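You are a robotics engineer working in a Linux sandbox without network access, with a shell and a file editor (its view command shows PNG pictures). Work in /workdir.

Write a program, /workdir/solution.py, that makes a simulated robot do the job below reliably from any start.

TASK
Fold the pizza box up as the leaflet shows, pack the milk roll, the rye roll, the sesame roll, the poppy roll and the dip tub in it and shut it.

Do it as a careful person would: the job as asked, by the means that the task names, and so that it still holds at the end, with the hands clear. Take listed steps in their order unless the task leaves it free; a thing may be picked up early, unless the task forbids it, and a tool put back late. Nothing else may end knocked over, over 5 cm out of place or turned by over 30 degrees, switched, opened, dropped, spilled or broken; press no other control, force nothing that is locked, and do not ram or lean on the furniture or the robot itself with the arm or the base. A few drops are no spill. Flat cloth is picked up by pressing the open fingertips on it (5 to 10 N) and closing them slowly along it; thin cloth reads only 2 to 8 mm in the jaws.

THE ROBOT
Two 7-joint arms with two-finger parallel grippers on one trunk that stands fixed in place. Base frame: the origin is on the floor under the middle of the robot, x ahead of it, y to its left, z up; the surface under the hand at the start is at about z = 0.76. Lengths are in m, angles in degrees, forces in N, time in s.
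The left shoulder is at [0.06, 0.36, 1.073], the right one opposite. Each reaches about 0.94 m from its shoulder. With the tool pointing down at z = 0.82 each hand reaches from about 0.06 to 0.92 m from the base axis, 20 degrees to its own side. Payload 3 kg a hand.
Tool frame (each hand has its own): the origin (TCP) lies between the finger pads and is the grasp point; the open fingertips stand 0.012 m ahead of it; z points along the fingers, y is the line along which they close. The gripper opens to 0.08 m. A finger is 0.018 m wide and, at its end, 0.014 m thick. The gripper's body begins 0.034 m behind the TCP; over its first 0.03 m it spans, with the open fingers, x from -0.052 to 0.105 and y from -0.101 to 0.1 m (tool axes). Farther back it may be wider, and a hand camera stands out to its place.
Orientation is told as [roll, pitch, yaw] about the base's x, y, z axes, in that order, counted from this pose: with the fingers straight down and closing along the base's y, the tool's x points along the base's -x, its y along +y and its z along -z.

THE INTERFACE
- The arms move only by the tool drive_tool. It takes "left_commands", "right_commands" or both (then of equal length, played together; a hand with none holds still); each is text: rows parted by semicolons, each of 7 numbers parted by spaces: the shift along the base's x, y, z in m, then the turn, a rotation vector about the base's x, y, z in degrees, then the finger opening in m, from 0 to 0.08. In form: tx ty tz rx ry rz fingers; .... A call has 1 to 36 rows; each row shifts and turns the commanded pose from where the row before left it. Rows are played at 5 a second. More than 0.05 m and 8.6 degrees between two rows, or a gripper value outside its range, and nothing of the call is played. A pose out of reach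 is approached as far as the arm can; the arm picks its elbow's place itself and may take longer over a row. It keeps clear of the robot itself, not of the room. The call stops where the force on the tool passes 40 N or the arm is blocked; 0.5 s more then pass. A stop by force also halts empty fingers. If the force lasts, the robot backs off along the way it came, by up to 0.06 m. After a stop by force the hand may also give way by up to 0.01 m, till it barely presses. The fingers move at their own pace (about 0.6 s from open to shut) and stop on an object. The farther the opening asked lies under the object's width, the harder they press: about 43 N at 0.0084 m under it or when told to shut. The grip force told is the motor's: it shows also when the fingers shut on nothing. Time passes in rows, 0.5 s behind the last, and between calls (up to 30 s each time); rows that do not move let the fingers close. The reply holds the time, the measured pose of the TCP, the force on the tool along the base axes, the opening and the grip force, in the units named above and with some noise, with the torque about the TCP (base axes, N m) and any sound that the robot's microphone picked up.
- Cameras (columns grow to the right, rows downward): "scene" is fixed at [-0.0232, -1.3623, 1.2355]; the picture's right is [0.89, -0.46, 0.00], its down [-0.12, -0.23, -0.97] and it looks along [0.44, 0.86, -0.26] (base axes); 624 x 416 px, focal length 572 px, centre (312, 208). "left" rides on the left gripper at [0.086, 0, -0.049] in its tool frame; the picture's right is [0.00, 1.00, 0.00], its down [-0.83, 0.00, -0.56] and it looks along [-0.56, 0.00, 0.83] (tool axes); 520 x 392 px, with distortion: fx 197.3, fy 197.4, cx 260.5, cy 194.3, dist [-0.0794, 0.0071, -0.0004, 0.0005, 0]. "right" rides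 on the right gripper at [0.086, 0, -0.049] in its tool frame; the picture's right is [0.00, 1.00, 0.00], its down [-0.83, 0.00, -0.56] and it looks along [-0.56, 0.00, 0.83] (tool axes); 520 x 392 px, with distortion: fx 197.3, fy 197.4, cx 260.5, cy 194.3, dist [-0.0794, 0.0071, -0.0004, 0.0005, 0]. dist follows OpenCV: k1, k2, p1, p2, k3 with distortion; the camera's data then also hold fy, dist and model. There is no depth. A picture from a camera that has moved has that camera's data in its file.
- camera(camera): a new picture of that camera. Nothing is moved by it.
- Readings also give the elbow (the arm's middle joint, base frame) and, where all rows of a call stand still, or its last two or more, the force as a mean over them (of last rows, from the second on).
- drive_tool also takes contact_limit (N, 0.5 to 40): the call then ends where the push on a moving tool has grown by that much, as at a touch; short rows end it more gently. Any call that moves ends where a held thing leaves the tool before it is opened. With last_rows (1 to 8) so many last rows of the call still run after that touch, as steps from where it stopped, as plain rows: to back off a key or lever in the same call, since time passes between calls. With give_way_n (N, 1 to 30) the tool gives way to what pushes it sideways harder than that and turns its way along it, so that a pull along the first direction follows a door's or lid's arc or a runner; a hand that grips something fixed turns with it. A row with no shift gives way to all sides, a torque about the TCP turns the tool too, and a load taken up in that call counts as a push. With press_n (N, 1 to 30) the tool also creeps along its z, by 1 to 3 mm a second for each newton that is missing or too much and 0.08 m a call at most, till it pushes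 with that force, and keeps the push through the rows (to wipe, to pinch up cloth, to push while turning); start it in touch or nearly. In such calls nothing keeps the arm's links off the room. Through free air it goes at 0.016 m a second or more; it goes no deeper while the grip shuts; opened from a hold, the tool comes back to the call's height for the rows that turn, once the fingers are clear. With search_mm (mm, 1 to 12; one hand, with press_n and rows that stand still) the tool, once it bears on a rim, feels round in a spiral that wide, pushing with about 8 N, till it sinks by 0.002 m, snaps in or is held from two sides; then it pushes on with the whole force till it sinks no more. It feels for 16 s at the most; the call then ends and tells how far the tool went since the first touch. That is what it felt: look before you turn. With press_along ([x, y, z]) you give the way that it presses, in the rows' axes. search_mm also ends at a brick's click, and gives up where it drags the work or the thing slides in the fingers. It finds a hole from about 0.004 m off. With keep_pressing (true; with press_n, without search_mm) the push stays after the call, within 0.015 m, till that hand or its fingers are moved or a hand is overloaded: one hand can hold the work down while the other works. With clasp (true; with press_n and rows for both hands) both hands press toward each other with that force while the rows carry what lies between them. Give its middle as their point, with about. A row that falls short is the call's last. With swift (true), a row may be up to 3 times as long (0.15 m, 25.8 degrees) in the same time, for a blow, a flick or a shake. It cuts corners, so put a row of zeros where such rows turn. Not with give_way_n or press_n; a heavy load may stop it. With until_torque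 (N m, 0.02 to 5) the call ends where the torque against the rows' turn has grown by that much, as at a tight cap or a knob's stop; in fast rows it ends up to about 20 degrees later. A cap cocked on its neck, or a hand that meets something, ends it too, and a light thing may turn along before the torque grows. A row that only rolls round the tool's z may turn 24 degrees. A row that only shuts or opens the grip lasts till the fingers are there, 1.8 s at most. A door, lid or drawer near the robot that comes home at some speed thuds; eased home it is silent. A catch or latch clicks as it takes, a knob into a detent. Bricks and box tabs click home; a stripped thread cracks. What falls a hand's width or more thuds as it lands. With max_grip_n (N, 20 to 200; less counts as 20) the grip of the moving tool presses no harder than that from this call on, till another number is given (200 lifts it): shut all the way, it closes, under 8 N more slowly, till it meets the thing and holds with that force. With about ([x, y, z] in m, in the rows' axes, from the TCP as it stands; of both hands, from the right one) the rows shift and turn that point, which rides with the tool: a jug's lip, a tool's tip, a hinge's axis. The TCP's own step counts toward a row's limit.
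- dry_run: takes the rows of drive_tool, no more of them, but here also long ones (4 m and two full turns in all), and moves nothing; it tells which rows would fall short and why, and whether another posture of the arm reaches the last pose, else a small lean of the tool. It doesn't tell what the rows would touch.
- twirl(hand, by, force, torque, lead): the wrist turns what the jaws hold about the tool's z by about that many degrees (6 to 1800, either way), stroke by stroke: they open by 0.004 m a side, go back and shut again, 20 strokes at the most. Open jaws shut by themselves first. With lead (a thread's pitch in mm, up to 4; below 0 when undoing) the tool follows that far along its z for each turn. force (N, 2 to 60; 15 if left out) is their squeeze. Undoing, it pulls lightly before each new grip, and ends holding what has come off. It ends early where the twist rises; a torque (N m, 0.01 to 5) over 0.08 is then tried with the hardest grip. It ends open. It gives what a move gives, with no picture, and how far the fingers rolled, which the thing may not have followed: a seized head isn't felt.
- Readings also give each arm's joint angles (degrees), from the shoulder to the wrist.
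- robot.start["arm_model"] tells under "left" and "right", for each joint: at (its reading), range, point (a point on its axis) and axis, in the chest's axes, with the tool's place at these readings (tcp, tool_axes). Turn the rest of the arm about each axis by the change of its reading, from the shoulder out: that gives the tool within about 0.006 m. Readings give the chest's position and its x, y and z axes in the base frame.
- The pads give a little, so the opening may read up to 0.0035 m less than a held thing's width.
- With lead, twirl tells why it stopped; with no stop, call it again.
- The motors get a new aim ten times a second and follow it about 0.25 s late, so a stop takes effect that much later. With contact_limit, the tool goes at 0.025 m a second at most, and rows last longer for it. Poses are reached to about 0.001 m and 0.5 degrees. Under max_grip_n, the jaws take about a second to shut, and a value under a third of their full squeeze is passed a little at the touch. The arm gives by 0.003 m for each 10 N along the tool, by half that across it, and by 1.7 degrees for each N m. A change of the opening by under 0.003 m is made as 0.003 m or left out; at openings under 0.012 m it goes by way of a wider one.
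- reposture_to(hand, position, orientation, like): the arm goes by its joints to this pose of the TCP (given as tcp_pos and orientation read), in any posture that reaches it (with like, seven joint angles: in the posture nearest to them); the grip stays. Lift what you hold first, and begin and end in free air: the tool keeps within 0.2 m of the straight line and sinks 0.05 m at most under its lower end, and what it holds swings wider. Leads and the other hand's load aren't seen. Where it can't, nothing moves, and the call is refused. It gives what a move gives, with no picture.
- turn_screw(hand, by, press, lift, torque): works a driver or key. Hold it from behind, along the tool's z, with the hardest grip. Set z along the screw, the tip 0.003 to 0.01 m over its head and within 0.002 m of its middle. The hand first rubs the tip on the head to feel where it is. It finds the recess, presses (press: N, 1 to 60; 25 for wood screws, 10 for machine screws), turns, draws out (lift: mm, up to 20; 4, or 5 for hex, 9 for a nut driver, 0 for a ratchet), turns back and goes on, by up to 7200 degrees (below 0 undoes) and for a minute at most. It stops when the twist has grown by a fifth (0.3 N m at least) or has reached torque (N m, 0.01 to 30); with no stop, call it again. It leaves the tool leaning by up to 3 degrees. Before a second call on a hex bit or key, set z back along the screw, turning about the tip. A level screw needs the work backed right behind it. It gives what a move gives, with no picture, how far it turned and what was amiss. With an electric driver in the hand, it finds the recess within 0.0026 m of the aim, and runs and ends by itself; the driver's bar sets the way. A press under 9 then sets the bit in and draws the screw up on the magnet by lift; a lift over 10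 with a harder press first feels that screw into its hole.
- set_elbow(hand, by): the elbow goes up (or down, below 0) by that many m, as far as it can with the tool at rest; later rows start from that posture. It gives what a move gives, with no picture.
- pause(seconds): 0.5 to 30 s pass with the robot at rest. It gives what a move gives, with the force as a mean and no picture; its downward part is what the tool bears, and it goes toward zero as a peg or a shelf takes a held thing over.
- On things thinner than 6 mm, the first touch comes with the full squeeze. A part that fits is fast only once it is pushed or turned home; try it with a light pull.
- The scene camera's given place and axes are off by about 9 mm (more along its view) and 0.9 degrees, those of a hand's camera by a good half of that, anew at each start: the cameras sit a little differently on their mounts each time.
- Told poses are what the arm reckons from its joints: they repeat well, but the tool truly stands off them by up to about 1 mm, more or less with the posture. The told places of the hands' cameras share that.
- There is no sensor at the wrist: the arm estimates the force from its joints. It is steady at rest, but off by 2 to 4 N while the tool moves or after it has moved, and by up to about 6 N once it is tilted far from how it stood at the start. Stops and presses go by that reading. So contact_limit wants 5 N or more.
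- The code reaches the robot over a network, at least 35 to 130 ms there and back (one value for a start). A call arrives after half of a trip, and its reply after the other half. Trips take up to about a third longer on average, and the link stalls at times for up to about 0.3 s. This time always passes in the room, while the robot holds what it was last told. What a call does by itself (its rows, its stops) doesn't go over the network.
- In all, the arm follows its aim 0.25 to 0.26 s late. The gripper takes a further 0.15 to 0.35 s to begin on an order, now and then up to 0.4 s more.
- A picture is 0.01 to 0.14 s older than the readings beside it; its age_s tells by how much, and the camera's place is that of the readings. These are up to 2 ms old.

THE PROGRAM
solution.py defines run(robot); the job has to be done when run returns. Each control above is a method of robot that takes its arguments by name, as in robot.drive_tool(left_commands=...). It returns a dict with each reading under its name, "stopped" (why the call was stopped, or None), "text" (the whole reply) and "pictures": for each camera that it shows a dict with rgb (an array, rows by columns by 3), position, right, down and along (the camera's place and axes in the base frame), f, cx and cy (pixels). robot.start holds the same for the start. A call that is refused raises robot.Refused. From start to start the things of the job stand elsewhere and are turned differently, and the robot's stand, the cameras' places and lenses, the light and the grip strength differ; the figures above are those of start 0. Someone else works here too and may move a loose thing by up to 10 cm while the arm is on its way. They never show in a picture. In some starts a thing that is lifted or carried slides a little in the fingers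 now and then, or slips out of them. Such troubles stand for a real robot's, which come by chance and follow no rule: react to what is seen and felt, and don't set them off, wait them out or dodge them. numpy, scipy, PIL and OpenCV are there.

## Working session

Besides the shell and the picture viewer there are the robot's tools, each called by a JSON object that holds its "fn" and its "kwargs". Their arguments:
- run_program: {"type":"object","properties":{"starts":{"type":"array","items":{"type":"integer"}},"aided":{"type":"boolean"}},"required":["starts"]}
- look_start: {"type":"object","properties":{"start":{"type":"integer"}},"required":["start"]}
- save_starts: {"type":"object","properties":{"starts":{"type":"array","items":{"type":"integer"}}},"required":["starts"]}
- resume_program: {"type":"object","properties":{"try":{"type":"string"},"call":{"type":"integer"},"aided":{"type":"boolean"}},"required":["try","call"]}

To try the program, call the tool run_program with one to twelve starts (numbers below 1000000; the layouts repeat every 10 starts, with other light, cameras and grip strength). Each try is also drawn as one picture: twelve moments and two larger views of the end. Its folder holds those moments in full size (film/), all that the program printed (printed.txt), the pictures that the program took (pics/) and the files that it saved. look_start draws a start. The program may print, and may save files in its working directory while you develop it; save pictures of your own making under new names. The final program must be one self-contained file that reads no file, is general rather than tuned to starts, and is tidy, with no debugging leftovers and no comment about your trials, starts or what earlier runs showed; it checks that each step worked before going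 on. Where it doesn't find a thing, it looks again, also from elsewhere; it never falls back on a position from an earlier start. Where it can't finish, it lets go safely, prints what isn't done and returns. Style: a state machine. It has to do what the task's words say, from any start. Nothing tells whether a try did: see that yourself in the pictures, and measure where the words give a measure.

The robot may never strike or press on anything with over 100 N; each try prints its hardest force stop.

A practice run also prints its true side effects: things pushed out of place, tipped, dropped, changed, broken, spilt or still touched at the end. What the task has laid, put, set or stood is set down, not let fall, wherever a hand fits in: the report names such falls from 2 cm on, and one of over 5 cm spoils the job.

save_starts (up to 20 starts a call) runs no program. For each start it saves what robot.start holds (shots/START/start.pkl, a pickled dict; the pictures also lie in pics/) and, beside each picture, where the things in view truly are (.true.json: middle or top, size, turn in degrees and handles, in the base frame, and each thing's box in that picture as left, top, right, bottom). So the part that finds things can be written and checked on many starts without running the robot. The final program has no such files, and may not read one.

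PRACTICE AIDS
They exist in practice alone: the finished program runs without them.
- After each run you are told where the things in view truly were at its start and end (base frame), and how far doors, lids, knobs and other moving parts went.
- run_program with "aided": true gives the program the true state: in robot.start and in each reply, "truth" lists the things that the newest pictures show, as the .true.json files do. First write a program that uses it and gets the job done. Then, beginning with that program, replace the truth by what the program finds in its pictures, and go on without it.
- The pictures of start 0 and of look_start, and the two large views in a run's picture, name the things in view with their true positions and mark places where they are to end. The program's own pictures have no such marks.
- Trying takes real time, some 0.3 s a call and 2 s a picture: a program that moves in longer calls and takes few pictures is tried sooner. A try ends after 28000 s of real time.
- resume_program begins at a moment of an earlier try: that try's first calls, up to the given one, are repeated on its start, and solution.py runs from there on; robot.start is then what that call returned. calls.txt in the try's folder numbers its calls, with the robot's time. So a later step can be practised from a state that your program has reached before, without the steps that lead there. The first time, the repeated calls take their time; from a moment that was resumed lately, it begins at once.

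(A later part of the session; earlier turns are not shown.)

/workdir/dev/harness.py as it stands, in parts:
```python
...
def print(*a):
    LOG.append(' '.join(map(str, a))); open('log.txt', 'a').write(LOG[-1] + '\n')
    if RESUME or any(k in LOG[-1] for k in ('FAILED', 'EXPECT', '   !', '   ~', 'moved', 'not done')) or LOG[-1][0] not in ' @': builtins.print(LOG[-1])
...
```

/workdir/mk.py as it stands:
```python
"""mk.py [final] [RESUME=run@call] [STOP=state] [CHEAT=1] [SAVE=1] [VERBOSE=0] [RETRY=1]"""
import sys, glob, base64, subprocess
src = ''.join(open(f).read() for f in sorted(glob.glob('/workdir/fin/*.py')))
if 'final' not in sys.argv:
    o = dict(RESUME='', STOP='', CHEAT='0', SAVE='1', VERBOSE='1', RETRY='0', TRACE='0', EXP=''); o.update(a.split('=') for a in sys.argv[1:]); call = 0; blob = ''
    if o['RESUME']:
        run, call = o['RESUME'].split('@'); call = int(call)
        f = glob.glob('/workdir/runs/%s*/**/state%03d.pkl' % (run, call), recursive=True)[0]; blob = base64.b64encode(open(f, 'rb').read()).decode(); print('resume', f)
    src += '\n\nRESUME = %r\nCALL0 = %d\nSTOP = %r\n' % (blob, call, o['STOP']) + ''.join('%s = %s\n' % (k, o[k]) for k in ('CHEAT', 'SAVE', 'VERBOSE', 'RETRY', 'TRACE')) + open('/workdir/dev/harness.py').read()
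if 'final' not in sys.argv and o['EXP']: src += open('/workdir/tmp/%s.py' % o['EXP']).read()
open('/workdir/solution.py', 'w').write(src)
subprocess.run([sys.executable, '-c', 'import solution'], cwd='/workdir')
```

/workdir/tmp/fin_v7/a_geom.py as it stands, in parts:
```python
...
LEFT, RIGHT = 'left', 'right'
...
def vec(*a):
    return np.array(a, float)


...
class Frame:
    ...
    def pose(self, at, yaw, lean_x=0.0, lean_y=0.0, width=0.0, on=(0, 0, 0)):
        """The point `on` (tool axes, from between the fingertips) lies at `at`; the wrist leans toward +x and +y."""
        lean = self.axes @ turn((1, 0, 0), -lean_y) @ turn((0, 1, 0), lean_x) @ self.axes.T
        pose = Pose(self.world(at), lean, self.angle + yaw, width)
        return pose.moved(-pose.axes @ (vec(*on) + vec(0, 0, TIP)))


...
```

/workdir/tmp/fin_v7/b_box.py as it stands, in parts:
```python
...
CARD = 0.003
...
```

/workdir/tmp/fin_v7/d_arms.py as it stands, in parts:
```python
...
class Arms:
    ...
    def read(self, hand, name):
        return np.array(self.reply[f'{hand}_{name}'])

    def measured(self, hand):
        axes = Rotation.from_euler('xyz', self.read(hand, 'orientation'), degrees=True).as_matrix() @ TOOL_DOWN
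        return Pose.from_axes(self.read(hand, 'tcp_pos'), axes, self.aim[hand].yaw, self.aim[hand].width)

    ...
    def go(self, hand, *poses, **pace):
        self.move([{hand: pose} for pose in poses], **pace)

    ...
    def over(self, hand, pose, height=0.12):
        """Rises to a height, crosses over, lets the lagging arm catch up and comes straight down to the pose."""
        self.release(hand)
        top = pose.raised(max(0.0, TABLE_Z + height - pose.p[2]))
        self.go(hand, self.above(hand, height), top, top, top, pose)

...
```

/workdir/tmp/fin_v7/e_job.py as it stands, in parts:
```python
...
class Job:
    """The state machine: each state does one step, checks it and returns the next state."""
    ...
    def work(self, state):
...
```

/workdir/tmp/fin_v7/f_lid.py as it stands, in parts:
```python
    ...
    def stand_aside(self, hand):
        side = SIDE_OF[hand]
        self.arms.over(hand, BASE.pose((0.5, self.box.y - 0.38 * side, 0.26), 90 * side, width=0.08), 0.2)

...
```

{"fn": "run_program", "kwargs": {"starts": [5102,5112,5100,5101,5103,5104,5106,5107], "aided": true}}

```text
start 5102: the program ran to its end; ended at 54 s after 37 calls; force stops 0; side effects: none; picture: runs/146_start5102/film.png
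truly, at the start (base frame, m): pizza box middle [0.549, -0.22, 0.761], turned -157.0 degrees; milk roll middle [0.437, 0.172, 0.782], turned -90.0 degrees; pizza box inside top [0.55, -0.221, 0.763], turned -157.0 degrees; rye roll middle [0.437, 0.088, 0.781], turned -65.0 degrees; sesame roll middle [0.523, 0.172, 0.781], turned -40.0 degrees; poppy roll middle [0.523, 0.088, 0.781], turned -15.0 degrees; dip tub middle [0.62, 0.086, 0.773], turned -82.0 degrees; pizza box left back ear middle [0.706, -0.286, 0.761], turned to 0.0 degrees (shut 90.0, open 0.0); pizza box left side middle [0.658, -0.173, 0.761], turned to 0.0 degrees (shut 90.0, open 0.0); pizza box back wall middle [0.598, -0.333, 0.761], turned to -0.0 degrees (shut 90.0, open 0.0); pizza box left lid wing middle [0.745, -0.402, 0.761], turned to 0.0 degrees (shut 90.0, open 0.0); pizza box lid middle [0.644, -0.442, 0.761], turned to 0.0 degrees (shut 90.0, open 0.0); pizza box right back ear middle [0.489, -0.379, 0.761], turned to 0.0 degrees (shut 90.0, open 0.0); pizza box right side middle [0.441, -0.266, 0.761], turned to 0.0 degrees (shut 90.0, open 0.0); pizza box left front ear middle [0.609, -0.061, 0.761], turned to -0.0 degrees (shut 90.0, open 0.0); pizza box leaflet middle [0.78, 0.21, 0.893], turned -75.0 degrees
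truly, at the end (base frame, m): pizza box middle [0.549, -0.22, 0.761], turned -157.0 degrees; milk roll middle [0.437, 0.172, 0.782], turned -90.0 degrees; pizza box inside top [0.55, -0.221, 0.763], turned -157.0 degrees; rye roll middle [0.437, 0.088, 0.781], turned -65.0 degrees; sesame roll middle [0.523, 0.172, 0.781], turned -40.0 degrees; poppy roll middle [0.523, 0.088, 0.781], turned -15.0 degrees; dip tub middle [0.62, 0.086, 0.773], turned -82.0 degrees; pizza box left back ear middle [0.706, -0.286, 0.761], turned to 0.0 degrees (shut 90.0, open 0.0); pizza box left side middle [0.658, -0.173, 0.761], turned to 0.0 degrees (shut 90.0, open 0.0); pizza box back wall middle [0.598, -0.333, 0.761], turned to -0.0 degrees (shut 90.0, open 0.0); pizza box left lid wing middle [0.745, -0.402, 0.761], turned to 0.0 degrees (shut 90.0, open 0.0); pizza box left front ear middle [0.609, -0.061, 0.761], turned to -0.0 degrees (shut 90.0, open 0.0); pizza box lid middle [0.644, -0.442, 0.761], turned to 0.0 degrees (shut 90.0, open 0.0); pizza box front wall middle [0.501, -0.107, 0.761], turned to -0.0 degrees (shut 90.0, open 0.0); bag of snacks middle [1.004, -0.104, 0.792]; pizza box wall top middle [0.489, -0.079, 0.761], turned to -0.0 degrees (shut 90.0, open 0.0)
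truly, parts that move: pizza box left back ear turns from 90 (shut) to 0 (open) degrees: 0 at the start, 0 to 0 on the way, 0 at the end; pizza box left side turns from 90 (shut) to 0 (open) degrees: 0 at the start, 0 to 0 on the way, 0 at the end; pizza box back wall turns from 90 (shut) to 0 (open) degrees: -0 at the start, -0 to -0 on the way, -0 at the end; pizza box left lid wing turns from 90 (shut) to 0 (open) degrees: 0 at the start, 0 to 0 on the way, 0 at the end; pizza box lid turns from 90 (shut) to 0 (open) degrees: 0 at the start, 0 to 0 on the way, 0 at the end; pizza box right back ear turns from 90 (shut) to 0 (open) degrees: 0 at the start, 0 to 0 on the way, 0 at the end; pizza box right side turns from 90 (shut) to 0 (open) degrees: 0 at the start, 0 to 0 on the way, 0 at the end; pizza box left front ear turns from 90 (shut) to 0 (open) degrees: -0 at the start, -0 to -0 on the way, -0 at the end
   ~ 0.0 2: 2.7/2.4 1: 2.5/1.2 0: 1.7/0.4 -1: 2.6/-0.6 -2: 2.3/-1.4 -3: 2.4/-2.6 -4: 2.8/-3.4
   ~ 0.08 2: -1.0/2.5 1: -0.4/1.4 0: -0.9/0.7 -1: -0.8/-0.4 -2: -0.9/-1.5 -3: -0.5/-2.5 -4: -0.4/-3.3

start 5112: the program ran to its end; ended at 54 s after 37 calls; force stops 0; side effects: none; picture: runs/146_start5112/film.png
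truly, at the start (base frame, m): pizza box middle [0.549, -0.22, 0.761], turned -157.0 degrees; milk roll middle [0.437, 0.172, 0.782], turned -90.0 degrees; pizza box inside top [0.55, -0.221, 0.763], turned -157.0 degrees; rye roll middle [0.437, 0.088, 0.781], turned -65.0 degrees; sesame roll middle [0.523, 0.172, 0.781], turned -40.0 degrees; poppy roll middle [0.523, 0.088, 0.781], turned -15.0 degrees; dip tub middle [0.62, 0.086, 0.773], turned -82.0 degrees; pizza box left side middle [0.658, -0.173, 0.761], turned to 0.0 degrees (shut 90.0, open 0.0); pizza box left back ear middle [0.706, -0.286, 0.761], turned to 0.0 degrees (shut 90.0, open 0.0); pizza box back wall middle [0.598, -0.333, 0.761], turned to -0.0 degrees (shut 90.0, open 0.0); pizza box left front ear middle [0.609, -0.061, 0.761], turned to -0.0 degrees (shut 90.0, open 0.0); pizza box front wall middle [0.501, -0.107, 0.761], turned to -0.0 degrees (shut 90.0, open 0.0); bread board middle [0.48, 0.13, 0.764], turned -90.0 degrees; pizza box wall top middle [0.489, -0.079, 0.761], turned to -0.0 degrees (shut 90.0, open 0.0); pizza box right side middle [0.441, -0.266, 0.761], turned to 0.0 degrees (shut 90.0, open 0.0); pizza box right back ear middle [0.489, -0.379, 0.761], turned to 0.0 degrees (shut 90.0, open 0.0)
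truly, at the end (base frame, m): pizza box middle [0.549, -0.22, 0.761], turned -157.0 degrees; milk roll middle [0.437, 0.172, 0.782], turned -90.0 degrees; pizza box inside top [0.55, -0.221, 0.763], turned -157.0 degrees; rye roll middle [0.437, 0.088, 0.781], turned -65.0 degrees; sesame roll middle [0.523, 0.172, 0.781], turned -40.0 degrees; poppy roll middle [0.523, 0.088, 0.781], turned -15.0 degrees; dip tub middle [0.62, 0.086, 0.773], turned -82.0 degrees; pizza box left back ear middle [0.706, -0.286, 0.761], turned to 0.0 degrees (shut 90.0, open 0.0); pizza box left side middle [0.658, -0.173, 0.761], turned to 0.0 degrees (shut 90.0, open 0.0); pizza box back wall middle [0.598, -0.333, 0.761], turned to -0.0 degrees (shut 90.0, open 0.0); pizza box left lid wing middle [0.745, -0.402, 0.761], turned to 0.0 degrees (shut 90.0, open 0.0); pizza box left front ear middle [0.609, -0.061, 0.761], turned to -0.0 degrees (shut 90.0, open 0.0); pizza box lid middle [0.644, -0.442, 0.761], turned to 0.0 degrees (shut 90.0, open 0.0); pizza box front wall middle [0.501, -0.107, 0.761], turned to -0.0 degrees (shut 90.0, open 0.0); bag of snacks middle [1.004, -0.104, 0.792]; pizza box wall top middle [0.489, -0.079, 0.761], turned to -0.0 degrees (shut 90.0, open 0.0)
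truly, parts that move: pizza box left side turns from 90 (shut) to 0 (open) degrees: 0 at the start, 0 to 0 on the way, 0 at the end; pizza box left back ear turns from 90 (shut) to 0 (open) degrees: 0 at the start, 0 to 0 on the way, 0 at the end; pizza box back wall turns from 90 (shut) to 0 (open) degrees: -0 at the start, -0 to -0 on the way, -0 at the end; pizza box left front ear turns from 90 (shut) to 0 (open) degrees: -0 at the start, -0 to -0 on the way, -0 at the end; pizza box front wall turns from 90 (shut) to 0 (open) degrees: -0 at the start, -0 to -0 on the way, -0 at the end; pizza box wall top turns from 90 (shut) to 0 (open) degrees: -0 at the start, -0 to -0 on the way, -0 at the end; pizza box right side turns from 90 (shut) to 0 (open) degrees: 0 at the start, 0 to 0 on the way, 0 at the end; pizza box right back ear turns from 90 (shut) to 0 (open) degrees: 0 at the start, 0 to 0 on the way, 0 at the end
   ~ 0.0 2: 0.3/2.7 1: 0.5/1.5 0: -0.1/0.5 -1: 1.3/0.0 -2: 3.7/-0.2 -3: 5.6/-0.2 -4: 7.4/-0.2
   ~ 0.08 2: 0.6/2.3 1: 1.0/1.3 0: 0.7/0.5 -1: 2.6/0.2 -2: 5.2/0.2 -3: 7.0/0.2 -4: 8.9/0.2

start 5100: the program ran to its end; ended at 55 s after 37 calls; force stops 0; side effects: none; picture: runs/146_start5100/film.png
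truly, at the start (base frame, m): pizza box middle [0.604, -0.255, 0.761], turned -178.0 degrees; milk roll middle [0.475, 0.112, 0.782], turned -80.0 degrees; pizza box inside top [0.604, -0.256, 0.763], turned -178.0 degrees; rye roll middle [0.489, 0.03, 0.781], turned -55.0 degrees; sesame roll middle [0.56, 0.127, 0.781], turned -30.0 degrees; poppy roll middle [0.574, 0.044, 0.781], turned -5.0 degrees; dip tub middle [0.669, 0.04, 0.773], turned -88.0 degrees; pizza box leaflet middle [0.829, 0.158, 0.893], turned -79.0 degrees; pizza box right side middle [0.486, -0.258, 0.761], turned to 0.0 degrees (shut 90.0, open 0.0); bread board middle [0.525, 0.078, 0.764], turned -80.0 degrees; pizza box right back ear middle [0.49, -0.381, 0.761], turned to 0.0 degrees (shut 90.0, open 0.0); pizza box back wall middle [0.608, -0.378, 0.761], turned to -0.0 degrees (shut 90.0, open 0.0); pizza box right front ear middle [0.482, -0.136, 0.761], turned to -0.0 degrees (shut 90.0, open 0.0); pizza box front wall middle [0.6, -0.131, 0.761], turned to -0.0 degrees (shut 90.0, open 0.0); pizza box wall top middle [0.599, -0.101, 0.761], turned to -0.0 degrees (shut 90.0, open 0.0); pizza box right lid wing middle [0.504, -0.503, 0.761], turned to 0.0 degrees (shut 90.0, open 0.0)
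truly, at the end (base frame, m): pizza box middle [0.604, -0.255, 0.761], turned -178.0 degrees; milk roll middle [0.475, 0.112, 0.782], turned -80.0 degrees; pizza box inside top [0.604, -0.256, 0.763], turned -178.0 degrees; rye roll middle [0.489, 0.03, 0.781], turned -55.0 degrees; sesame roll middle [0.56, 0.127, 0.781], turned -30.0 degrees; poppy roll middle [0.574, 0.044, 0.781], turned -5.0 degrees; dip tub middle [0.669, 0.04, 0.773], turned -88.0 degrees; pizza box left back ear middle [0.726, -0.373, 0.761], turned to 0.0 degrees (shut 90.0, open 0.0); pizza box left side middle [0.722, -0.251, 0.761], turned to 0.0 degrees (shut 90.0, open 0.0); pizza box back wall middle [0.608, -0.378, 0.761], turned to -0.0 degrees (shut 90.0, open 0.0); pizza box left lid wing middle [0.72, -0.496, 0.761], turned to 0.0 degrees (shut 90.0, open 0.0); pizza box left front ear middle [0.718, -0.128, 0.761], turned to -0.0 degrees (shut 90.0, open 0.0); pizza box lid middle [0.612, -0.496, 0.761], turned to 0.0 degrees (shut 90.0, open 0.0); pizza box front wall middle [0.6, -0.131, 0.761], turned to -0.0 degrees (shut 90.0, open 0.0); pizza box wall top middle [0.599, -0.101, 0.761], turned to -0.0 degrees (shut 90.0, open 0.0); pizza box right back ear middle [0.49, -0.381, 0.761], turned to 0.0 degrees (shut 90.0, open 0.0)
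truly, parts that move: pizza box right side turns from 90 (shut) to 0 (open) degrees: 0 at the start, 0 to 0 on the way, 0 at the end; pizza box right back ear turns from 90 (shut) to 0 (open) degrees: 0 at the start, 0 to 0 on the way, 0 at the end; pizza box back wall turns from 90 (shut) to 0 (open) degrees: -0 at the start, -0 to -0 on the way, -0 at the end; pizza box right front ear turns from 90 (shut) to 0 (open) degrees: -0 at the start, -0 to -0 on the way, -0 at the end; pizza box front wall turns from 90 (shut) to 0 (open) degrees: -0 at the start, -0 to -0 on the way, -0 at the end; pizza box wall top turns from 90 (shut) to 0 (open) degrees: -0 at the start, -0 to -0 on the way, -0 at the end; pizza box right lid wing turns from 90 (shut) to 0 (open) degrees: 0 at the start, 0 to 0 on the way, 0 at the end; pizza box left side turns from 90 (shut) to 0 (open) degrees: 0 at the start, 0 to 0 on the way, 0 at the end
   ~ 0.0 2: -1.7/2.2 1: -2.1/1.3 0: -1.5/0.0 -1: 1.1/-0.2 -2: 3.1/-0.2 -3: 4.8/-0.2 -4: 6.7/-0.2
   ~ 0.08 2: -1.4/1.9 1: -1.0/1.0 0: -0.1/0.3 -1: 2.3/0.3 -2: 4.2/0.3 -3: 6.1/0.3 -4: 7.9/0.3

start 5101: the program ran to its end; ended at 54 s after 37 calls; force stops 0; side effects: none; picture: runs/146_start5101/film.png
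truly, at the start (base frame, m): pizza box middle [0.627, -0.154, 0.761], turned 165.0 degrees; milk roll middle [0.487, 0.222, 0.782], turned -90.0 degrees; pizza box inside top [0.626, -0.155, 0.763], turned 165.0 degrees; rye roll middle [0.487, 0.138, 0.781], turned -65.0 degrees; sesame roll middle [0.573, 0.222, 0.781], turned -40.0 degrees; poppy roll middle [0.573, 0.138, 0.781], turned -15.0 degrees; dip tub middle [0.671, 0.109, 0.773], turned -81.0 degrees; pizza box right side middle [0.513, -0.124, 0.761], turned to 0.0 degrees (shut 90.0, open 0.0); pizza box right back ear middle [0.482, -0.243, 0.761], turned to 0.0 degrees (shut 90.0, open 0.0); pizza box back wall middle [0.596, -0.273, 0.761], turned to -0.0 degrees (shut 90.0, open 0.0); pizza box right front ear middle [0.543, -0.005, 0.761], turned to -0.0 degrees (shut 90.0, open 0.0); pizza box right lid wing middle [0.461, -0.363, 0.761], turned to 0.0 degrees (shut 90.0, open 0.0); pizza box front wall middle [0.658, -0.034, 0.761], turned to -0.0 degrees (shut 90.0, open 0.0); pizza box lid middle [0.566, -0.387, 0.761], turned to 0.0 degrees (shut 90.0, open 0.0); pizza box left side middle [0.741, -0.183, 0.761], turned to 0.0 degrees (shut 90.0, open 0.0); pizza box wall top middle [0.665, -0.005, 0.761], turned to -0.0 degrees (shut 90.0, open 0.0)
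truly, at the end (base frame, m): pizza box middle [0.627, -0.154, 0.761], turned 165.0 degrees; milk roll middle [0.487, 0.222, 0.782], turned -90.0 degrees; pizza box inside top [0.626, -0.155, 0.763], turned 165.0 degrees; rye roll middle [0.487, 0.138, 0.781], turned -65.0 degrees; sesame roll middle [0.573, 0.222, 0.781], turned -40.0 degrees; poppy roll middle [0.573, 0.138, 0.781], turned -15.0 degrees; dip tub middle [0.671, 0.109, 0.773], turned -81.0 degrees; pizza box left back ear middle [0.71, -0.302, 0.761], turned to 0.0 degrees (shut 90.0, open 0.0); pizza box left side middle [0.741, -0.183, 0.761], turned to 0.0 degrees (shut 90.0, open 0.0); pizza box back wall middle [0.596, -0.273, 0.761], turned to -0.0 degrees (shut 90.0, open 0.0); pizza box left lid wing middle [0.67, -0.418, 0.761], turned to 0.0 degrees (shut 90.0, open 0.0); pizza box left front ear middle [0.772, -0.065, 0.761], turned to -0.0 degrees (shut 90.0, open 0.0); pizza box lid middle [0.566, -0.387, 0.761], turned to 0.0 degrees (shut 90.0, open 0.0); pizza box front wall middle [0.658, -0.034, 0.761], turned to -0.0 degrees (shut 90.0, open 0.0); pizza box wall top middle [0.665, -0.005, 0.761], turned to -0.0 degrees (shut 90.0, open 0.0); pizza box right back ear middle [0.482, -0.243, 0.761], turned to 0.0 degrees (shut 90.0, open 0.0)
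truly, parts that move: pizza box right side turns from 90 (shut) to 0 (open) degrees: 0 at the start, 0 to 0 on the way, 0 at the end; pizza box right back ear turns from 90 (shut) to 0 (open) degrees: 0 at the start, 0 to 0 on the way, 0 at the end; pizza box back wall turns from 90 (shut) to 0 (open) degrees: -0 at the start, -0 to -0 on the way, -0 at the end; pizza box right front ear turns from 90 (shut) to 0 (open) degrees: -0 at the start, -0 to -0 on the way, -0 at the end; pizza box right lid wing turns from 90 (shut) to 0 (open) degrees: 0 at the start, 0 to 0 on the way, 0 at the end; pizza box front wall turns from 90 (shut) to 0 (open) degrees: -0 at the start, -0 to -0 on the way, -0 at the end; pizza box lid turns from 90 (shut) to 0 (open) degrees: 0 at the start, 0 to 0 on the way, 0 at the end; pizza box left side turns from 90 (shut) to 0 (open) degrees: 0 at the start, 0 to 0 on the way, 0 at the end
   ~ 0.0 2: 0.1/1.8 1: 0.6/0.9 0: 0.7/-0.1 -1: 0.9/-0.8 -2: 3.1/-0.9 -3: 4.7/-0.9 -4: 6.2/-0.9
   ~ 0.08 2: 0.8/2.2 1: 0.5/1.0 0: 0.0/0.1 -1: 1.0/-0.4 -2: 2.3/-0.6 -3: 4.3/-0.6 -4: 6.2/-0.6

start 5103: the program ran to its end; ended at 57 s after 37 calls; force stops 0; side effects: none; picture: runs/146_start5103/film.png
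truly, at the start (base frame, m): pizza box middle [0.608, -0.288, 0.761], turned -171.0 degrees; milk roll middle [0.47, 0.145, 0.782], turned -77.0 degrees; pizza box inside top [0.608, -0.29, 0.763], turned -171.0 degrees; rye roll middle [0.488, 0.063, 0.781], turned -52.0 degrees; sesame roll middle [0.554, 0.164, 0.781], turned -27.0 degrees; poppy roll middle [0.572, 0.082, 0.781], turned -2.0 degrees; dip tub middle [0.671, 0.062, 0.773], turned -99.0 degrees; pizza box back wall middle [0.628, -0.41, 0.761], turned to -0.0 degrees (shut 90.0, open 0.0); pizza box right side middle [0.491, -0.307, 0.761], turned to 0.0 degrees (shut 90.0, open 0.0); pizza box right back ear middle [0.511, -0.428, 0.761], turned to 0.0 degrees (shut 90.0, open 0.0); pizza box left side middle [0.725, -0.269, 0.761], turned to 0.0 degrees (shut 90.0, open 0.0); pizza box left back ear middle [0.744, -0.39, 0.761], turned to 0.0 degrees (shut 90.0, open 0.0); pizza box front wall middle [0.588, -0.166, 0.761], turned to -0.0 degrees (shut 90.0, open 0.0); pizza box right front ear middle [0.472, -0.186, 0.761], turned to -0.0 degrees (shut 90.0, open 0.0); pizza box wall top middle [0.583, -0.137, 0.761], turned to -0.0 degrees (shut 90.0, open 0.0); pizza box leaflet middle [0.83, 0.16, 0.893], turned -75.0 degrees
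truly, at the end (base frame, m): pizza box middle [0.608, -0.288, 0.761], turned -171.0 degrees; milk roll middle [0.47, 0.145, 0.782], turned -77.0 degrees; pizza box inside top [0.608, -0.29, 0.763], turned -171.0 degrees; rye roll middle [0.488, 0.063, 0.781], turned -52.0 degrees; sesame roll middle [0.554, 0.164, 0.781], turned -27.0 degrees; poppy roll middle [0.572, 0.082, 0.781], turned -2.0 degrees; dip tub middle [0.671, 0.062, 0.773], turned -99.0 degrees; pizza box left back ear middle [0.744, -0.39, 0.761], turned to 0.0 degrees (shut 90.0, open 0.0); pizza box left side middle [0.725, -0.269, 0.761], turned to 0.0 degrees (shut 90.0, open 0.0); pizza box back wall middle [0.628, -0.41, 0.761], turned to -0.0 degrees (shut 90.0, open 0.0); pizza box left lid wing middle [0.754, -0.512, 0.761], turned to 0.0 degrees (shut 90.0, open 0.0); pizza box left front ear middle [0.705, -0.148, 0.761], turned to -0.0 degrees (shut 90.0, open 0.0); pizza box lid middle [0.647, -0.526, 0.761], turned to 0.0 degrees (shut 90.0, open 0.0); pizza box front wall middle [0.588, -0.166, 0.761], turned to -0.0 degrees (shut 90.0, open 0.0); pizza box wall top middle [0.583, -0.137, 0.761], turned to -0.0 degrees (shut 90.0, open 0.0); pizza box right back ear middle [0.511, -0.428, 0.761], turned to 0.0 degrees (shut 90.0, open 0.0)
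truly, parts that move: pizza box back wall turns from 90 (shut) to 0 (open) degrees: -0 at the start, -0 to -0 on the way, -0 at the end; pizza box right side turns from 90 (shut) to 0 (open) degrees: 0 at the start, 0 to 0 on the way, 0 at the end; pizza box right back ear turns from 90 (shut) to 0 (open) degrees: 0 at the start, 0 to 0 on the way, 0 at the end; pizza box left side turns from 90 (shut) to 0 (open) degrees: 0 at the start, 0 to 0 on the way, 0 at the end; pizza box left back ear turns from 90 (shut) to 0 (open) degrees: 0 at the start, 0 to 0 on the way, 0 at the end; pizza box front wall turns from 90 (shut) to 0 (open) degrees: -0 at the start, -0 to -0 on the way, -0 at the end; pizza box right front ear turns from 90 (shut) to 0 (open) degrees: -0 at the start, -0 to -0 on the way, -0 at the end; pizza box wall top turns from 90 (shut) to 0 (open) degrees: -0 at the start, -0 to -0 on the way, -0 at the end
   ~ 0.0 2: 0.7/2.1 1: 0.1/0.9 0: 0.7/0.2 -1: 2.0/-0.2 -2: 4.5/-0.2 -3: 6.2/-0.2 -4: 6.0/-0.2
   ~ 0.08 2: 1.2/2.6 1: 1.6/1.3 0: 1.4/0.5 -1: 2.6/-0.1 -2: 5.5/-0.1 -3: 7.3/-0.1 -4: 9.2/-0.1

start 5104: the program ran to its end; ended at 58 s after 37 calls; force stops 0; side effects: none; picture: runs/146_start5104/film.png
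truly, at the start (base frame, m): pizza box middle [0.563, -0.32, 0.761], turned -164.0 degrees; milk roll middle [0.487, 0.072, 0.782], turned -90.0 degrees; pizza box inside top [0.564, -0.322, 0.763], turned -164.0 degrees; rye roll middle [0.487, -0.012, 0.781], turned -65.0 degrees; sesame roll middle [0.573, 0.072, 0.781], turned -40.0 degrees; poppy roll middle [0.573, -0.012, 0.781], turned -15.0 degrees; dip tub middle [0.666, -0.011, 0.773], turned -77.0 degrees; pizza box right side middle [0.449, -0.352, 0.761], turned to 0.0 degrees (shut 90.0, open 0.0); pizza box right front ear middle [0.417, -0.234, 0.761], turned to -0.0 degrees (shut 90.0, open 0.0); bread board middle [0.53, 0.03, 0.764], turned -90.0 degrees; pizza box front wall middle [0.53, -0.201, 0.761], turned to -0.0 degrees (shut 90.0, open 0.0); pizza box right back ear middle [0.483, -0.47, 0.761], turned to 0.0 degrees (shut 90.0, open 0.0); pizza box wall top middle [0.522, -0.172, 0.761], turned to -0.0 degrees (shut 90.0, open 0.0); pizza box inner wall middle [0.514, -0.144, 0.761], turned to 0.0 degrees (shut 90.0, open 0.0); pizza box back wall middle [0.596, -0.439, 0.761], turned to -0.0 degrees (shut 90.0, open 0.0); pizza box leaflet middle [0.83, 0.11, 0.893], turned -75.0 degrees
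truly, at the end (base frame, m): pizza box middle [0.563, -0.32, 0.761], turned -164.0 degrees; milk roll middle [0.487, 0.072, 0.782], turned -90.0 degrees; pizza box inside top [0.564, -0.322, 0.763], turned -164.0 degrees; rye roll middle [0.487, -0.012, 0.781], turned -65.0 degrees; sesame roll middle [0.573, 0.072, 0.781], turned -40.0 degrees; poppy roll middle [0.573, -0.012, 0.781], turned -15.0 degrees; dip tub middle [0.666, -0.011, 0.773], turned -77.0 degrees; pizza box left back ear middle [0.71, -0.406, 0.761], turned to 0.0 degrees (shut 90.0, open 0.0); pizza box left side middle [0.677, -0.288, 0.761], turned to 0.0 degrees (shut 90.0, open 0.0); pizza box back wall middle [0.596, -0.439, 0.761], turned to -0.0 degrees (shut 90.0, open 0.0); pizza box left lid wing middle [0.733, -0.527, 0.761], turned to 0.0 degrees (shut 90.0, open 0.0); pizza box left front ear middle [0.644, -0.17, 0.761], turned to -0.0 degrees (shut 90.0, open 0.0); pizza box lid middle [0.628, -0.552, 0.761], turned to 0.0 degrees (shut 90.0, open 0.0); pizza box front wall middle [0.53, -0.201, 0.761], turned to -0.0 degrees (shut 90.0, open 0.0); pizza box wall top middle [0.522, -0.172, 0.761], turned to -0.0 degrees (shut 90.0, open 0.0); pizza box right back ear middle [0.483, -0.47, 0.761], turned to 0.0 degrees (shut 90.0, open 0.0)
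truly, parts that move: pizza box right side turns from 90 (shut) to 0 (open) degrees: 0 at the start, 0 to 0 on the way, 0 at the end; pizza box right front ear turns from 90 (shut) to 0 (open) degrees: -0 at the start, -0 to -0 on the way, -0 at the end; pizza box front wall turns from 90 (shut) to 0 (open) degrees: -0 at the start, -0 to -0 on the way, -0 at the end; pizza box right back ear turns from 90 (shut) to 0 (open) degrees: 0 at the start, 0 to 0 on the way, 0 at the end; pizza box wall top turns from 90 (shut) to 0 (open) degrees: -0 at the start, -0 to -0 on the way, -0 at the end; pizza box inner wall turns from 90 (shut) to 0 (open) degrees: 0 at the start, 0 to 0 on the way, 0 at the end; pizza box back wall turns from 90 (shut) to 0 (open) degrees: -0 at the start, -0 to -0 on the way, -0 at the end; pizza box left side turns from 90 (shut) to 0 (open) degrees: 0 at the start, 0 to 0 on the way, 0 at the end
   ~ 0.0 2: 0.2/1.7 1: 0.2/0.6 0: 1.1/0.0 -1: 2.9/0.0 -2: 4.6/0.0 -3: 6.3/-0.1 -4: 8.0/-0.1
   ~ 0.08 2: 0.1/2.0 1: 0.0/0.6 0: 1.1/0.1 -1: 2.5/0.1 -2: 4.3/0.1 -3: 6.3/0.0 -4: 8.3/0.0

start 5106: the program ran to its end; ended at 54 s after 37 calls; force stops 0; side effects: none; picture: runs/146_start5106/film.png
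truly, at the start (base frame, m): pizza box middle [0.552, -0.187, 0.761], turned 150.0 degrees; milk roll middle [0.435, 0.242, 0.782], turned -88.0 degrees; pizza box inside top [0.551, -0.189, 0.763], turned 150.0 degrees; rye roll middle [0.439, 0.158, 0.781], turned -63.0 degrees; sesame roll middle [0.521, 0.246, 0.781], turned -38.0 degrees; poppy roll middle [0.525, 0.162, 0.781], turned -13.0 degrees; dip tub middle [0.625, 0.14, 0.773], turned -90.0 degrees; pizza box leaflet middle [0.78, 0.26, 0.893], turned -75.0 degrees; bread board middle [0.48, 0.202, 0.764], turned -88.0 degrees; pizza box left side middle [0.655, -0.246, 0.761], turned to 0.0 degrees (shut 90.0, open 0.0); pizza box left back ear middle [0.595, -0.352, 0.761], turned to 0.0 degrees (shut 90.0, open 0.0); pizza box back wall middle [0.491, -0.295, 0.761], turned to -0.0 degrees (shut 90.0, open 0.0); pizza box left front ear middle [0.715, -0.139, 0.761], turned to -0.0 degrees (shut 90.0, open 0.0); pizza box front wall middle [0.613, -0.08, 0.761], turned to -0.0 degrees (shut 90.0, open 0.0); pizza box right side middle [0.449, -0.129, 0.761], turned to 0.0 degrees (shut 90.0, open 0.0); pizza box wall top middle [0.628, -0.054, 0.761], turned to -0.0 degrees (shut 90.0, open 0.0)
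truly, at the end (base frame, m): pizza box middle [0.552, -0.187, 0.761], turned 150.0 degrees; milk roll middle [0.435, 0.242, 0.782], turned -88.0 degrees; pizza box inside top [0.551, -0.189, 0.763], turned 150.0 degrees; rye roll middle [0.439, 0.158, 0.781], turned -63.0 degrees; sesame roll middle [0.521, 0.246, 0.781], turned -38.0 degrees; poppy roll middle [0.525, 0.162, 0.781], turned -13.0 degrees; dip tub middle [0.625, 0.14, 0.773], turned -90.0 degrees; pizza box left back ear middle [0.595, -0.352, 0.761], turned to 0.0 degrees (shut 90.0, open 0.0); pizza box left side middle [0.655, -0.246, 0.761], turned to 0.0 degrees (shut 90.0, open 0.0); pizza box left lid wing middle [0.525, -0.453, 0.761], turned to 0.0 degrees (shut 90.0, open 0.0); pizza box back wall middle [0.491, -0.295, 0.761], turned to -0.0 degrees (shut 90.0, open 0.0); pizza box left front ear middle [0.715, -0.139, 0.761], turned to -0.0 degrees (shut 90.0, open 0.0); pizza box lid middle [0.433, -0.397, 0.761], turned to 0.0 degrees (shut 90.0, open 0.0); pizza box front wall middle [0.613, -0.08, 0.761], turned to -0.0 degrees (shut 90.0, open 0.0); pizza box wall top middle [0.628, -0.054, 0.761], turned to -0.0 degrees (shut 90.0, open 0.0); pizza box right back ear middle [0.389, -0.236, 0.761], turned to 0.0 degrees (shut 90.0, open 0.0)
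truly, parts that move: pizza box left side turns from 90 (shut) to 0 (open) degrees: 0 at the start, 0 to 0 on the way, 0 at the end; pizza box left back ear turns from 90 (shut) to 0 (open) degrees: 0 at the start, 0 to 0 on the way, 0 at the end; pizza box back wall turns from 90 (shut) to 0 (open) degrees: -0 at the start, -0 to -0 on the way, -0 at the end; pizza box left front ear turns from 90 (shut) to 0 (open) degrees: -0 at the start, -0 to -0 on the way, -0 at the end; pizza box front wall turns from 90 (shut) to 0 (open) degrees: -0 at the start, -0 to -0 on the way, -0 at the end; pizza box right side turns from 90 (shut) to 0 (open) degrees: 0 at the start, 0 to 0 on the way, 0 at the end; pizza box wall top turns from 90 (shut) to 0 (open) degrees: -0 at the start, -0 to -0 on the way, -0 at the end; pizza box right back ear turns from 90 (shut) to 0 (open) degrees: 0 at the start, 0 to 0 on the way, 0 at the end
   ~ 0.0 2: 0.7/2.3 1: 0.5/1.2 0: 0.6/0.1 -1: 3.0/-0.1 -2: 5.4/-0.1 -3: 7.2/-0.1 -4: 9.1/-0.1
   ~ 0.08 2: 0.4/2.2 1: 0.4/1.2 0: 0.4/0.3 -1: 3.1/0.3 -2: 5.4/0.3 -3: 7.9/0.3 -4: 9.9/0.3

start 5107: the program ran to its end; ended at 54 s after 37 calls; force stops 0; side effects: none; picture: runs/146_start5107/film.png
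truly, at the start (base frame, m): pizza box middle [0.586, -0.151, 0.761], turned -171.0 degrees; milk roll middle [0.487, 0.222, 0.782], turned -90.0 degrees; pizza box inside top [0.587, -0.153, 0.763], turned -171.0 degrees; rye roll middle [0.487, 0.138, 0.781], turned -65.0 degrees; sesame roll middle [0.573, 0.222, 0.781], turned -40.0 degrees; poppy roll middle [0.573, 0.138, 0.781], turned -15.0 degrees; dip tub middle [0.667, 0.129, 0.773], turned -85.0 degrees; bread board middle [0.53, 0.18, 0.764], turned -90.0 degrees; pizza box left side middle [0.703, -0.132, 0.761], turned to 0.0 degrees (shut 90.0, open 0.0); pizza box back wall middle [0.606, -0.273, 0.761], turned to -0.0 degrees (shut 90.0, open 0.0); pizza box left back ear middle [0.723, -0.253, 0.761], turned to 0.0 degrees (shut 90.0, open 0.0); pizza box inner wall middle [0.556, 0.029, 0.761], turned to -0.0 degrees (shut 90.0, open 0.0); pizza box right side middle [0.47, -0.17, 0.761], turned to 0.0 degrees (shut 90.0, open 0.0); pizza box right back ear middle [0.49, -0.291, 0.761], turned to 0.0 degrees (shut 90.0, open 0.0); pizza box front wall middle [0.566, -0.029, 0.761], turned to -0.0 degrees (shut 90.0, open 0.0); pizza box left front ear middle [0.683, -0.011, 0.761], turned to -0.0 degrees (shut 90.0, open 0.0)
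truly, at the end (base frame, m): pizza box middle [0.586, -0.151, 0.761], turned -171.0 degrees; milk roll middle [0.487, 0.222, 0.782], turned -90.0 degrees; pizza box inside top [0.587, -0.153, 0.763], turned -171.0 degrees; rye roll middle [0.487, 0.138, 0.781], turned -65.0 degrees; sesame roll middle [0.573, 0.222, 0.781], turned -40.0 degrees; poppy roll middle [0.573, 0.138, 0.781], turned -15.0 degrees; dip tub middle [0.667, 0.129, 0.773], turned -85.0 degrees; pizza box left back ear middle [0.723, -0.253, 0.761], turned to 0.0 degrees (shut 90.0, open 0.0); pizza box left side middle [0.703, -0.132, 0.761], turned to 0.0 degrees (shut 90.0, open 0.0); pizza box back wall middle [0.606, -0.273, 0.761], turned to -0.0 degrees (shut 90.0, open 0.0); pizza box left lid wing middle [0.733, -0.375, 0.761], turned to 0.0 degrees (shut 90.0, open 0.0); pizza box left front ear middle [0.683, -0.011, 0.761], turned to -0.0 degrees (shut 90.0, open 0.0); pizza box lid middle [0.626, -0.389, 0.761], turned to 0.0 degrees (shut 90.0, open 0.0); pizza box front wall middle [0.566, -0.029, 0.761], turned to -0.0 degrees (shut 90.0, open 0.0); pizza box wall top middle [0.561, 0.0, 0.761], turned to -0.0 degrees (shut 90.0, open 0.0); pizza box right back ear middle [0.49, -0.291, 0.761], turned to 0.0 degrees (shut 90.0, open 0.0)
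truly, parts that move: pizza box left side turns from 90 (shut) to 0 (open) degrees: 0 at the start, 0 to 0 on the way, 0 at the end; pizza box back wall turns from 90 (shut) to 0 (open) degrees: -0 at the start, -0 to -0 on the way, -0 at the end; pizza box left back ear turns from 90 (shut) to 0 (open) degrees: 0 at the start, 0 to 0 on the way, 0 at the end; pizza box inner wall turns from 90 (shut) to 0 (open) degrees: -0 at the start, -0 to -0 on the way, -0 at the end; pizza box right side turns from 90 (shut) to 0 (open) degrees: 0 at the start, 0 to 0 on the way, 0 at the end; pizza box right back ear turns from 90 (shut) to 0 (open) degrees: 0 at the start, 0 to 0 on the way, 0 at the end; pizza box front wall turns from 90 (shut) to 0 (open) degrees: -0 at the start, -0 to -0 on the way, -0 at the end; pizza box left front ear turns from 90 (shut) to 0 (open) degrees: -0 at the start, -0 to -0 on the way, -0 at the end
   ~ 0.0 2: 0.9/2.5 1: 0.9/1.6 0: 1.2/0.5 -1: 3.1/0.2 -2: 5.6/0.1 -3: 7.3/0.1 -4: 9.0/0.1
   ~ 0.08 2: 0.8/2.6 1: 0.3/1.5 0: 0.4/0.5 -1: 2.8/0.3 -2: 5.0/0.3 -3: 6.9/0.3 -4: 8.8/0.3
```

```bash
cd /workdir && cat > tmp/x68.py <<'EOF'


def exp(job):
    """Finds the height at which the fingers touch the table, in several postures."""
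    arms = job.arms
    print('   ~', job.robot.start['chest position'], job.robot.start['chest axes'])
    def probe(self):
        box = self.box
        print('   ~ mount', np.round(self.mounts[RIGHT], 4))
        for hand, x, y, yaw, lean, width in ((RIGHT, 0.17, -0.075, 180, -22, 0.08), (RIGHT, 0.19, 0.0, 180, 0, 0.08), (RIGHT, 0, -0.05, 180, 0, 0.08), (RIGHT, 0, -0.05, 90, 0, 0.08), (RIGHT, 0, -0.05, 0, 0, 0.08), (LEFT, 0, 0.05, 0, 0, 0.08), (LEFT, 0, 0.05, -180, 0, 0.08)):
            floor = CARD if x == 0 else 0
            at = lambda h: box.pose((x, y, h + floor), yaw, lean_x=lean, width=width, on=vec(-0.009, 0.0, 0))
            if hand == LEFT: self.stand_aside(RIGHT)
            arms.over(hand, at(0.012))
            arms.go(hand, at(0.003), step=0.003)
            out = []
            for h in np.arange(0.002, -0.0101, -0.002):
                arms.go(hand, at(h), at(h), at(h), at(h))
                out.append('%.0f: %.1f/%.1f' % (1000 * h, arms.read(hand, 'contact_force')[2], 1000 * (arms.measured(hand).p[2] - at(0).p[2])))
                if arms.read(hand, 'contact_force')[2] > 7: break
            print('   ~', hand, x, yaw, lean, ' '.join(out))
            arms.go(hand, at(0.05))
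    Job.place_blank = probe
    job.work(job.survey)
EOF
python mk.py EXP=x68 SAVE=0 VERBOSE=0; grep -n "def stand_aside" -A8 fin/*.py
```

```text
fin/f_lid.py:4:    def stand_aside(self, hand):
fin/f_lid.py-5-        side = SIDE_OF[hand]
fin/f_lid.py-6-        self.arms.over(hand, BASE.pose((0.5, self.box.y - 0.38 * side, 0.26), 90 * side, width=0.08), 0.2)
fin/f_lid.py-7-
fin/f_lid.py-8-    def grip_side(self, hand):
fin/f_lid.py-9-        """Pinches a side: the left hand the near one, the right hand the far one, leaning clear of the lid."""
fin/f_lid.py-10-        arms = self.arms
fin/f_lid.py-11-        if hand in arms.grips:
fin/f_lid.py-12-            return
```

{"fn": "run_program", "kwargs": {"starts": [5102,5112], "aided": true}}

```text
start 5102: the program ran to its end; ended at 123 s after 76 calls; force stops 0; side effects: none; picture: runs/147_start5102/film.png
truly, at the start (base frame, m): pizza box middle [0.549, -0.22, 0.761], turned -157.0 degrees; milk roll middle [0.437, 0.172, 0.782], turned -90.0 degrees; pizza box inside top [0.55, -0.221, 0.763], turned -157.0 degrees; rye roll middle [0.437, 0.088, 0.781], turned -65.0 degrees; sesame roll middle [0.523, 0.172, 0.781], turned -40.0 degrees; poppy roll middle [0.523, 0.088, 0.781], turned -15.0 degrees; dip tub middle [0.62, 0.086, 0.773], turned -82.0 degrees; pizza box left back ear middle [0.706, -0.286, 0.761], turned to 0.0 degrees (shut 90.0, open 0.0); pizza box left side middle [0.658, -0.173, 0.761], turned to 0.0 degrees (shut 90.0, open 0.0); pizza box back wall middle [0.598, -0.333, 0.761], turned to -0.0 degrees (shut 90.0, open 0.0); pizza box left lid wing middle [0.745, -0.402, 0.761], turned to 0.0 degrees (shut 90.0, open 0.0); pizza box lid middle [0.644,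 -0.442, 0.761], turned to 0.0 degrees (shut 90.0, open 0.0); pizza box right back ear middle [0.489, -0.379, 0.761], turned to 0.0 degrees (shut 90.0, open 0.0); pizza box right side middle [0.441, -0.266, 0.761], turned to 0.0 degrees (shut 90.0, open 0.0); pizza box left front ear middle [0.609, -0.061, 0.761], turned to -0.0 degrees (shut 90.0, open 0.0); pizza box leaflet middle [0.78, 0.21, 0.893], turned -75.0 degrees
truly, at the end (base frame, m): pizza box middle [0.549, -0.22, 0.761], turned -157.0 degrees; milk roll middle [0.437, 0.172, 0.782], turned -90.0 degrees; pizza box inside top [0.55, -0.222, 0.763], turned -157.0 degrees; rye roll middle [0.437, 0.088, 0.781], turned -65.0 degrees; sesame roll middle [0.523, 0.172, 0.781], turned -40.0 degrees; poppy roll middle [0.523, 0.088, 0.781], turned -15.0 degrees; dip tub middle [0.62, 0.086, 0.773], turned -82.0 degrees; pizza box front wall middle [0.501, -0.107, 0.762], turned to 0.0 degrees (shut 90.0, open 0.0); pizza box wall top middle [0.489, -0.079, 0.762], turned to -0.0 degrees (shut 90.0, open 0.0); pizza box left side middle [0.658, -0.174, 0.762], turned to 0.0 degrees (shut 90.0, open 0.0); pizza box left front ear middle [0.609, -0.061, 0.762], turned to 0.0 degrees (shut 90.0, open 0.0); pizza box inner wall middle [0.477, -0.052, 0.762], turned to -0.0 degrees (shut 90.0, open 0.0); pizza box right side middle [0.441, -0.267, 0.762], turned to 0.0 degrees (shut 90.0, open 0.0); pizza box right front ear middle [0.392, -0.154, 0.762], turned to 0.0 degrees (shut 90.0, open 0.0); pizza box back wall middle [0.598, -0.333, 0.762], turned to 0.0 degrees (shut 90.0, open 0.0); pizza box left back ear middle [0.706, -0.286, 0.762], turned to 0.0 degrees (shut 90.0, open 0.0)
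truly, parts that move: pizza box left back ear turns from 90 (shut) to 0 (open) degrees: 0 at the start, 0 to 0 on the way, 0 at the end; pizza box left side turns from 90 (shut) to 0 (open) degrees: 0 at the start, 0 to 0 on the way, 0 at the end; pizza box back wall turns from 90 (shut) to 0 (open) degrees: -0 at the start, -0 to -0 on the way, 0 at the end; pizza box left lid wing turns from 90 (shut) to 0 (open) degrees: 0 at the start, 0 to 0 on the way, 0 at the end; pizza box lid turns from 90 (shut) to 0 (open) degrees: 0 at the start, 0 to 0 on the way, -0 at the end; pizza box right back ear turns from 90 (shut) to 0 (open) degrees: 0 at the start, 0 to 0 on the way, 0 at the end; pizza box right side turns from 90 (shut) to 0 (open) degrees: 0 at the start, 0 to 0 on the way, 0 at the end; pizza box left front ear turns from 90 (shut) to 0 (open) degrees: -0 at the start, -0 to -0 on the way, 0 at the end
   ~ [-0.0, -0.0, 1.0731] [[1.0, 0.0004, 0.0], [-0.0004, 1.0, 0.0], [0.0, 0.0, 1.0]]
   ~ mount [ 0.0043  0.0008 -0.007   0.0155 -0.0026  0.0016]
   ~ right 0.17 180 -22 2: 2.1/2.1 0: 1.1/-0.1 -2: 1.5/-2.2 -4: 2.1/-3.7 -6: 5.2/-3.8 -8: 9.0/-3.8
   ~ right 0.19 180 0 2: 0.4/2.4 0: 0.2/0.5 -2: 0.2/-1.5 -4: 1.8/-3.2 -6: 6.7/-3.3 -8: 10.5/-3.3
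   ~ right 0 180 0 2: -0.3/2.3 0: -0.3/0.1 -2: 1.0/-1.7 -4: 3.0/-2.6 -6: 8.1/-2.7
   ~ right 0 90 0 2: 1.8/2.1 0: 1.2/0.1 -2: 0.8/-2.0 -4: 5.4/-2.4 -6: 11.7/-2.5
   ~ right 0 0 0 2: 0.5/2.2 0: 0.7/0.2 -2: 1.5/-1.4 -4: 5.4/-1.5 -6: 11.2/-1.6
   ~ left 0 0 0 2: -0.4/2.4 0: -0.5/0.2 -2: 2.5/-0.1 -4: 5.8/0.0 -6: 9.6/0.0
   ~ left 0 -180 0 2: 0.4/2.4 0: 0.7/0.3 -2: 4.0/0.0 -4: 8.6/-0.1

start 5112: the program ran to its end; ended at 111 s after 68 calls; force stops 0; side effects: none; picture: runs/147_start5112/film.png
truly, at the start (base frame, m): pizza box middle [0.549, -0.22, 0.761], turned -157.0 degrees; milk roll middle [0.437, 0.172, 0.782], turned -90.0 degrees; pizza box inside top [0.55, -0.221, 0.763], turned -157.0 degrees; rye roll middle [0.437, 0.088, 0.781], turned -65.0 degrees; sesame roll middle [0.523, 0.172, 0.781], turned -40.0 degrees; poppy roll middle [0.523, 0.088, 0.781], turned -15.0 degrees; dip tub middle [0.62, 0.086, 0.773], turned -82.0 degrees; pizza box left side middle [0.658, -0.173, 0.761], turned to 0.0 degrees (shut 90.0, open 0.0); pizza box left back ear middle [0.706, -0.286, 0.761], turned to 0.0 degrees (shut 90.0, open 0.0); pizza box back wall middle [0.598, -0.333, 0.761], turned to -0.0 degrees (shut 90.0, open 0.0); pizza box left front ear middle [0.609, -0.061, 0.761], turned to -0.0 degrees (shut 90.0, open 0.0); pizza box front wall middle [0.501, -0.107, 0.761], turned to -0.0 degrees (shut 90.0, open 0.0); bread board middle [0.48, 0.13, 0.764], turned -90.0 degrees; pizza box wall top middle [0.489, -0.079, 0.761], turned to -0.0 degrees (shut 90.0, open 0.0); pizza box right side middle [0.441, -0.266, 0.761], turned to 0.0 degrees (shut 90.0, open 0.0); pizza box right back ear middle [0.489, -0.379, 0.761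], turned to 0.0 degrees (shut 90.0, open 0.0)
truly, at the end (base frame, m): pizza box middle [0.549, -0.22, 0.762], turned -157.0 degrees; milk roll middle [0.437, 0.172, 0.782], turned -90.0 degrees; pizza box inside top [0.55, -0.222, 0.763], turned -157.0 degrees; rye roll middle [0.437, 0.088, 0.781], turned -65.0 degrees; sesame roll middle [0.523, 0.172, 0.781], turned -40.0 degrees; poppy roll middle [0.523, 0.088, 0.781], turned -15.0 degrees; dip tub middle [0.62, 0.086, 0.773], turned -82.0 degrees; pizza box front wall middle [0.5, -0.107, 0.762], turned to 0.0 degrees (shut 90.0, open 0.0); pizza box wall top middle [0.489, -0.079, 0.762], turned to -0.0 degrees (shut 90.0, open 0.0); pizza box left side middle [0.658, -0.173, 0.762], turned to 0.0 degrees (shut 90.0, open 0.0); pizza box left front ear middle [0.609, -0.061, 0.762], turned to 0.0 degrees (shut 90.0, open 0.0); pizza box inner wall middle [0.477, -0.052, 0.762], turned to -0.0 degrees (shut 90.0, open 0.0); pizza box right side middle [0.44, -0.267, 0.762], turned to 0.0 degrees (shut 90.0, open 0.0); pizza box right front ear middle [0.392, -0.154, 0.762], turned to 0.0 degrees (shut 90.0, open 0.0); pizza box back wall middle [0.598, -0.333, 0.762], turned to -0.0 degrees (shut 90.0, open 0.0); pizza box left back ear middle [0.706, -0.286, 0.762], turned to 0.0 degrees (shut 90.0, open 0.0)
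truly, parts that move: pizza box left side turns from 90 (shut) to 0 (open) degrees: 0 at the start, 0 to 0 on the way, 0 at the end; pizza box left back ear turns from 90 (shut) to 0 (open) degrees: 0 at the start, 0 to 0 on the way, 0 at the end; pizza box back wall turns from 90 (shut) to 0 (open) degrees: -0 at the start, -0 to -0 on the way, -0 at the end; pizza box left front ear turns from 90 (shut) to 0 (open) degrees: -0 at the start, -0 to -0 on the way, 0 at the end; pizza box front wall turns from 90 (shut) to 0 (open) degrees: -0 at the start, -0 to -0 on the way, 0 at the end; pizza box wall top turns from 90 (shut) to 0 (open) degrees: -0 at the start, -0 to -0 on the way, -0 at the end; pizza box right side turns from 90 (shut) to 0 (open) degrees: 0 at the start, 0 to 0 on the way, 0 at the end; pizza box right back ear turns from 90 (shut) to 0 (open) degrees: 0 at the start, 0 to 0 on the way, 0 at the end
   ~ [-0.0, -0.0, 1.0729] [[1.0, 0.0004, 0.0], [-0.0004, 1.0, 0.0], [0.0, 0.0, 1.0]]
   ~ mount [-0.0042  0.0006  0.0077  0.0004  0.0015  0.0011]
   ~ right 0.17 180 -22 2: 0.0/1.7 0: 1.2/0.2 -2: 4.0/0.1 -4: 7.9/0.1
   ~ right 0.19 180 0 2: 0.6/2.2 0: 0.7/0.2 -2: 4.4/0.1 -4: 8.4/0.1
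   ~ right 0 180 0 2: -0.2/2.2 0: 1.5/0.1 -2: 5.2/0.1 -4: 10.1/0.0
   ~ right 0 90 0 2: 1.7/1.8 0: 2.6/0.4 -2: 6.5/0.3 -4: 11.7/0.2
   ~ right 0 0 0 2: -0.8/1.5 0: 0.5/0.3 -2: 5.3/0.3 -4: 10.6/0.2
   ~ left 0 0 0 2: 1.3/2.5 0: 2.1/0.8 -2: 5.2/0.6 -4: 8.7/0.6
   ~ left 0 -180 0 2: 2.3/2.2 0: 1.6/0.7 -2: 5.1/0.7 -4: 9.0/0.6
```

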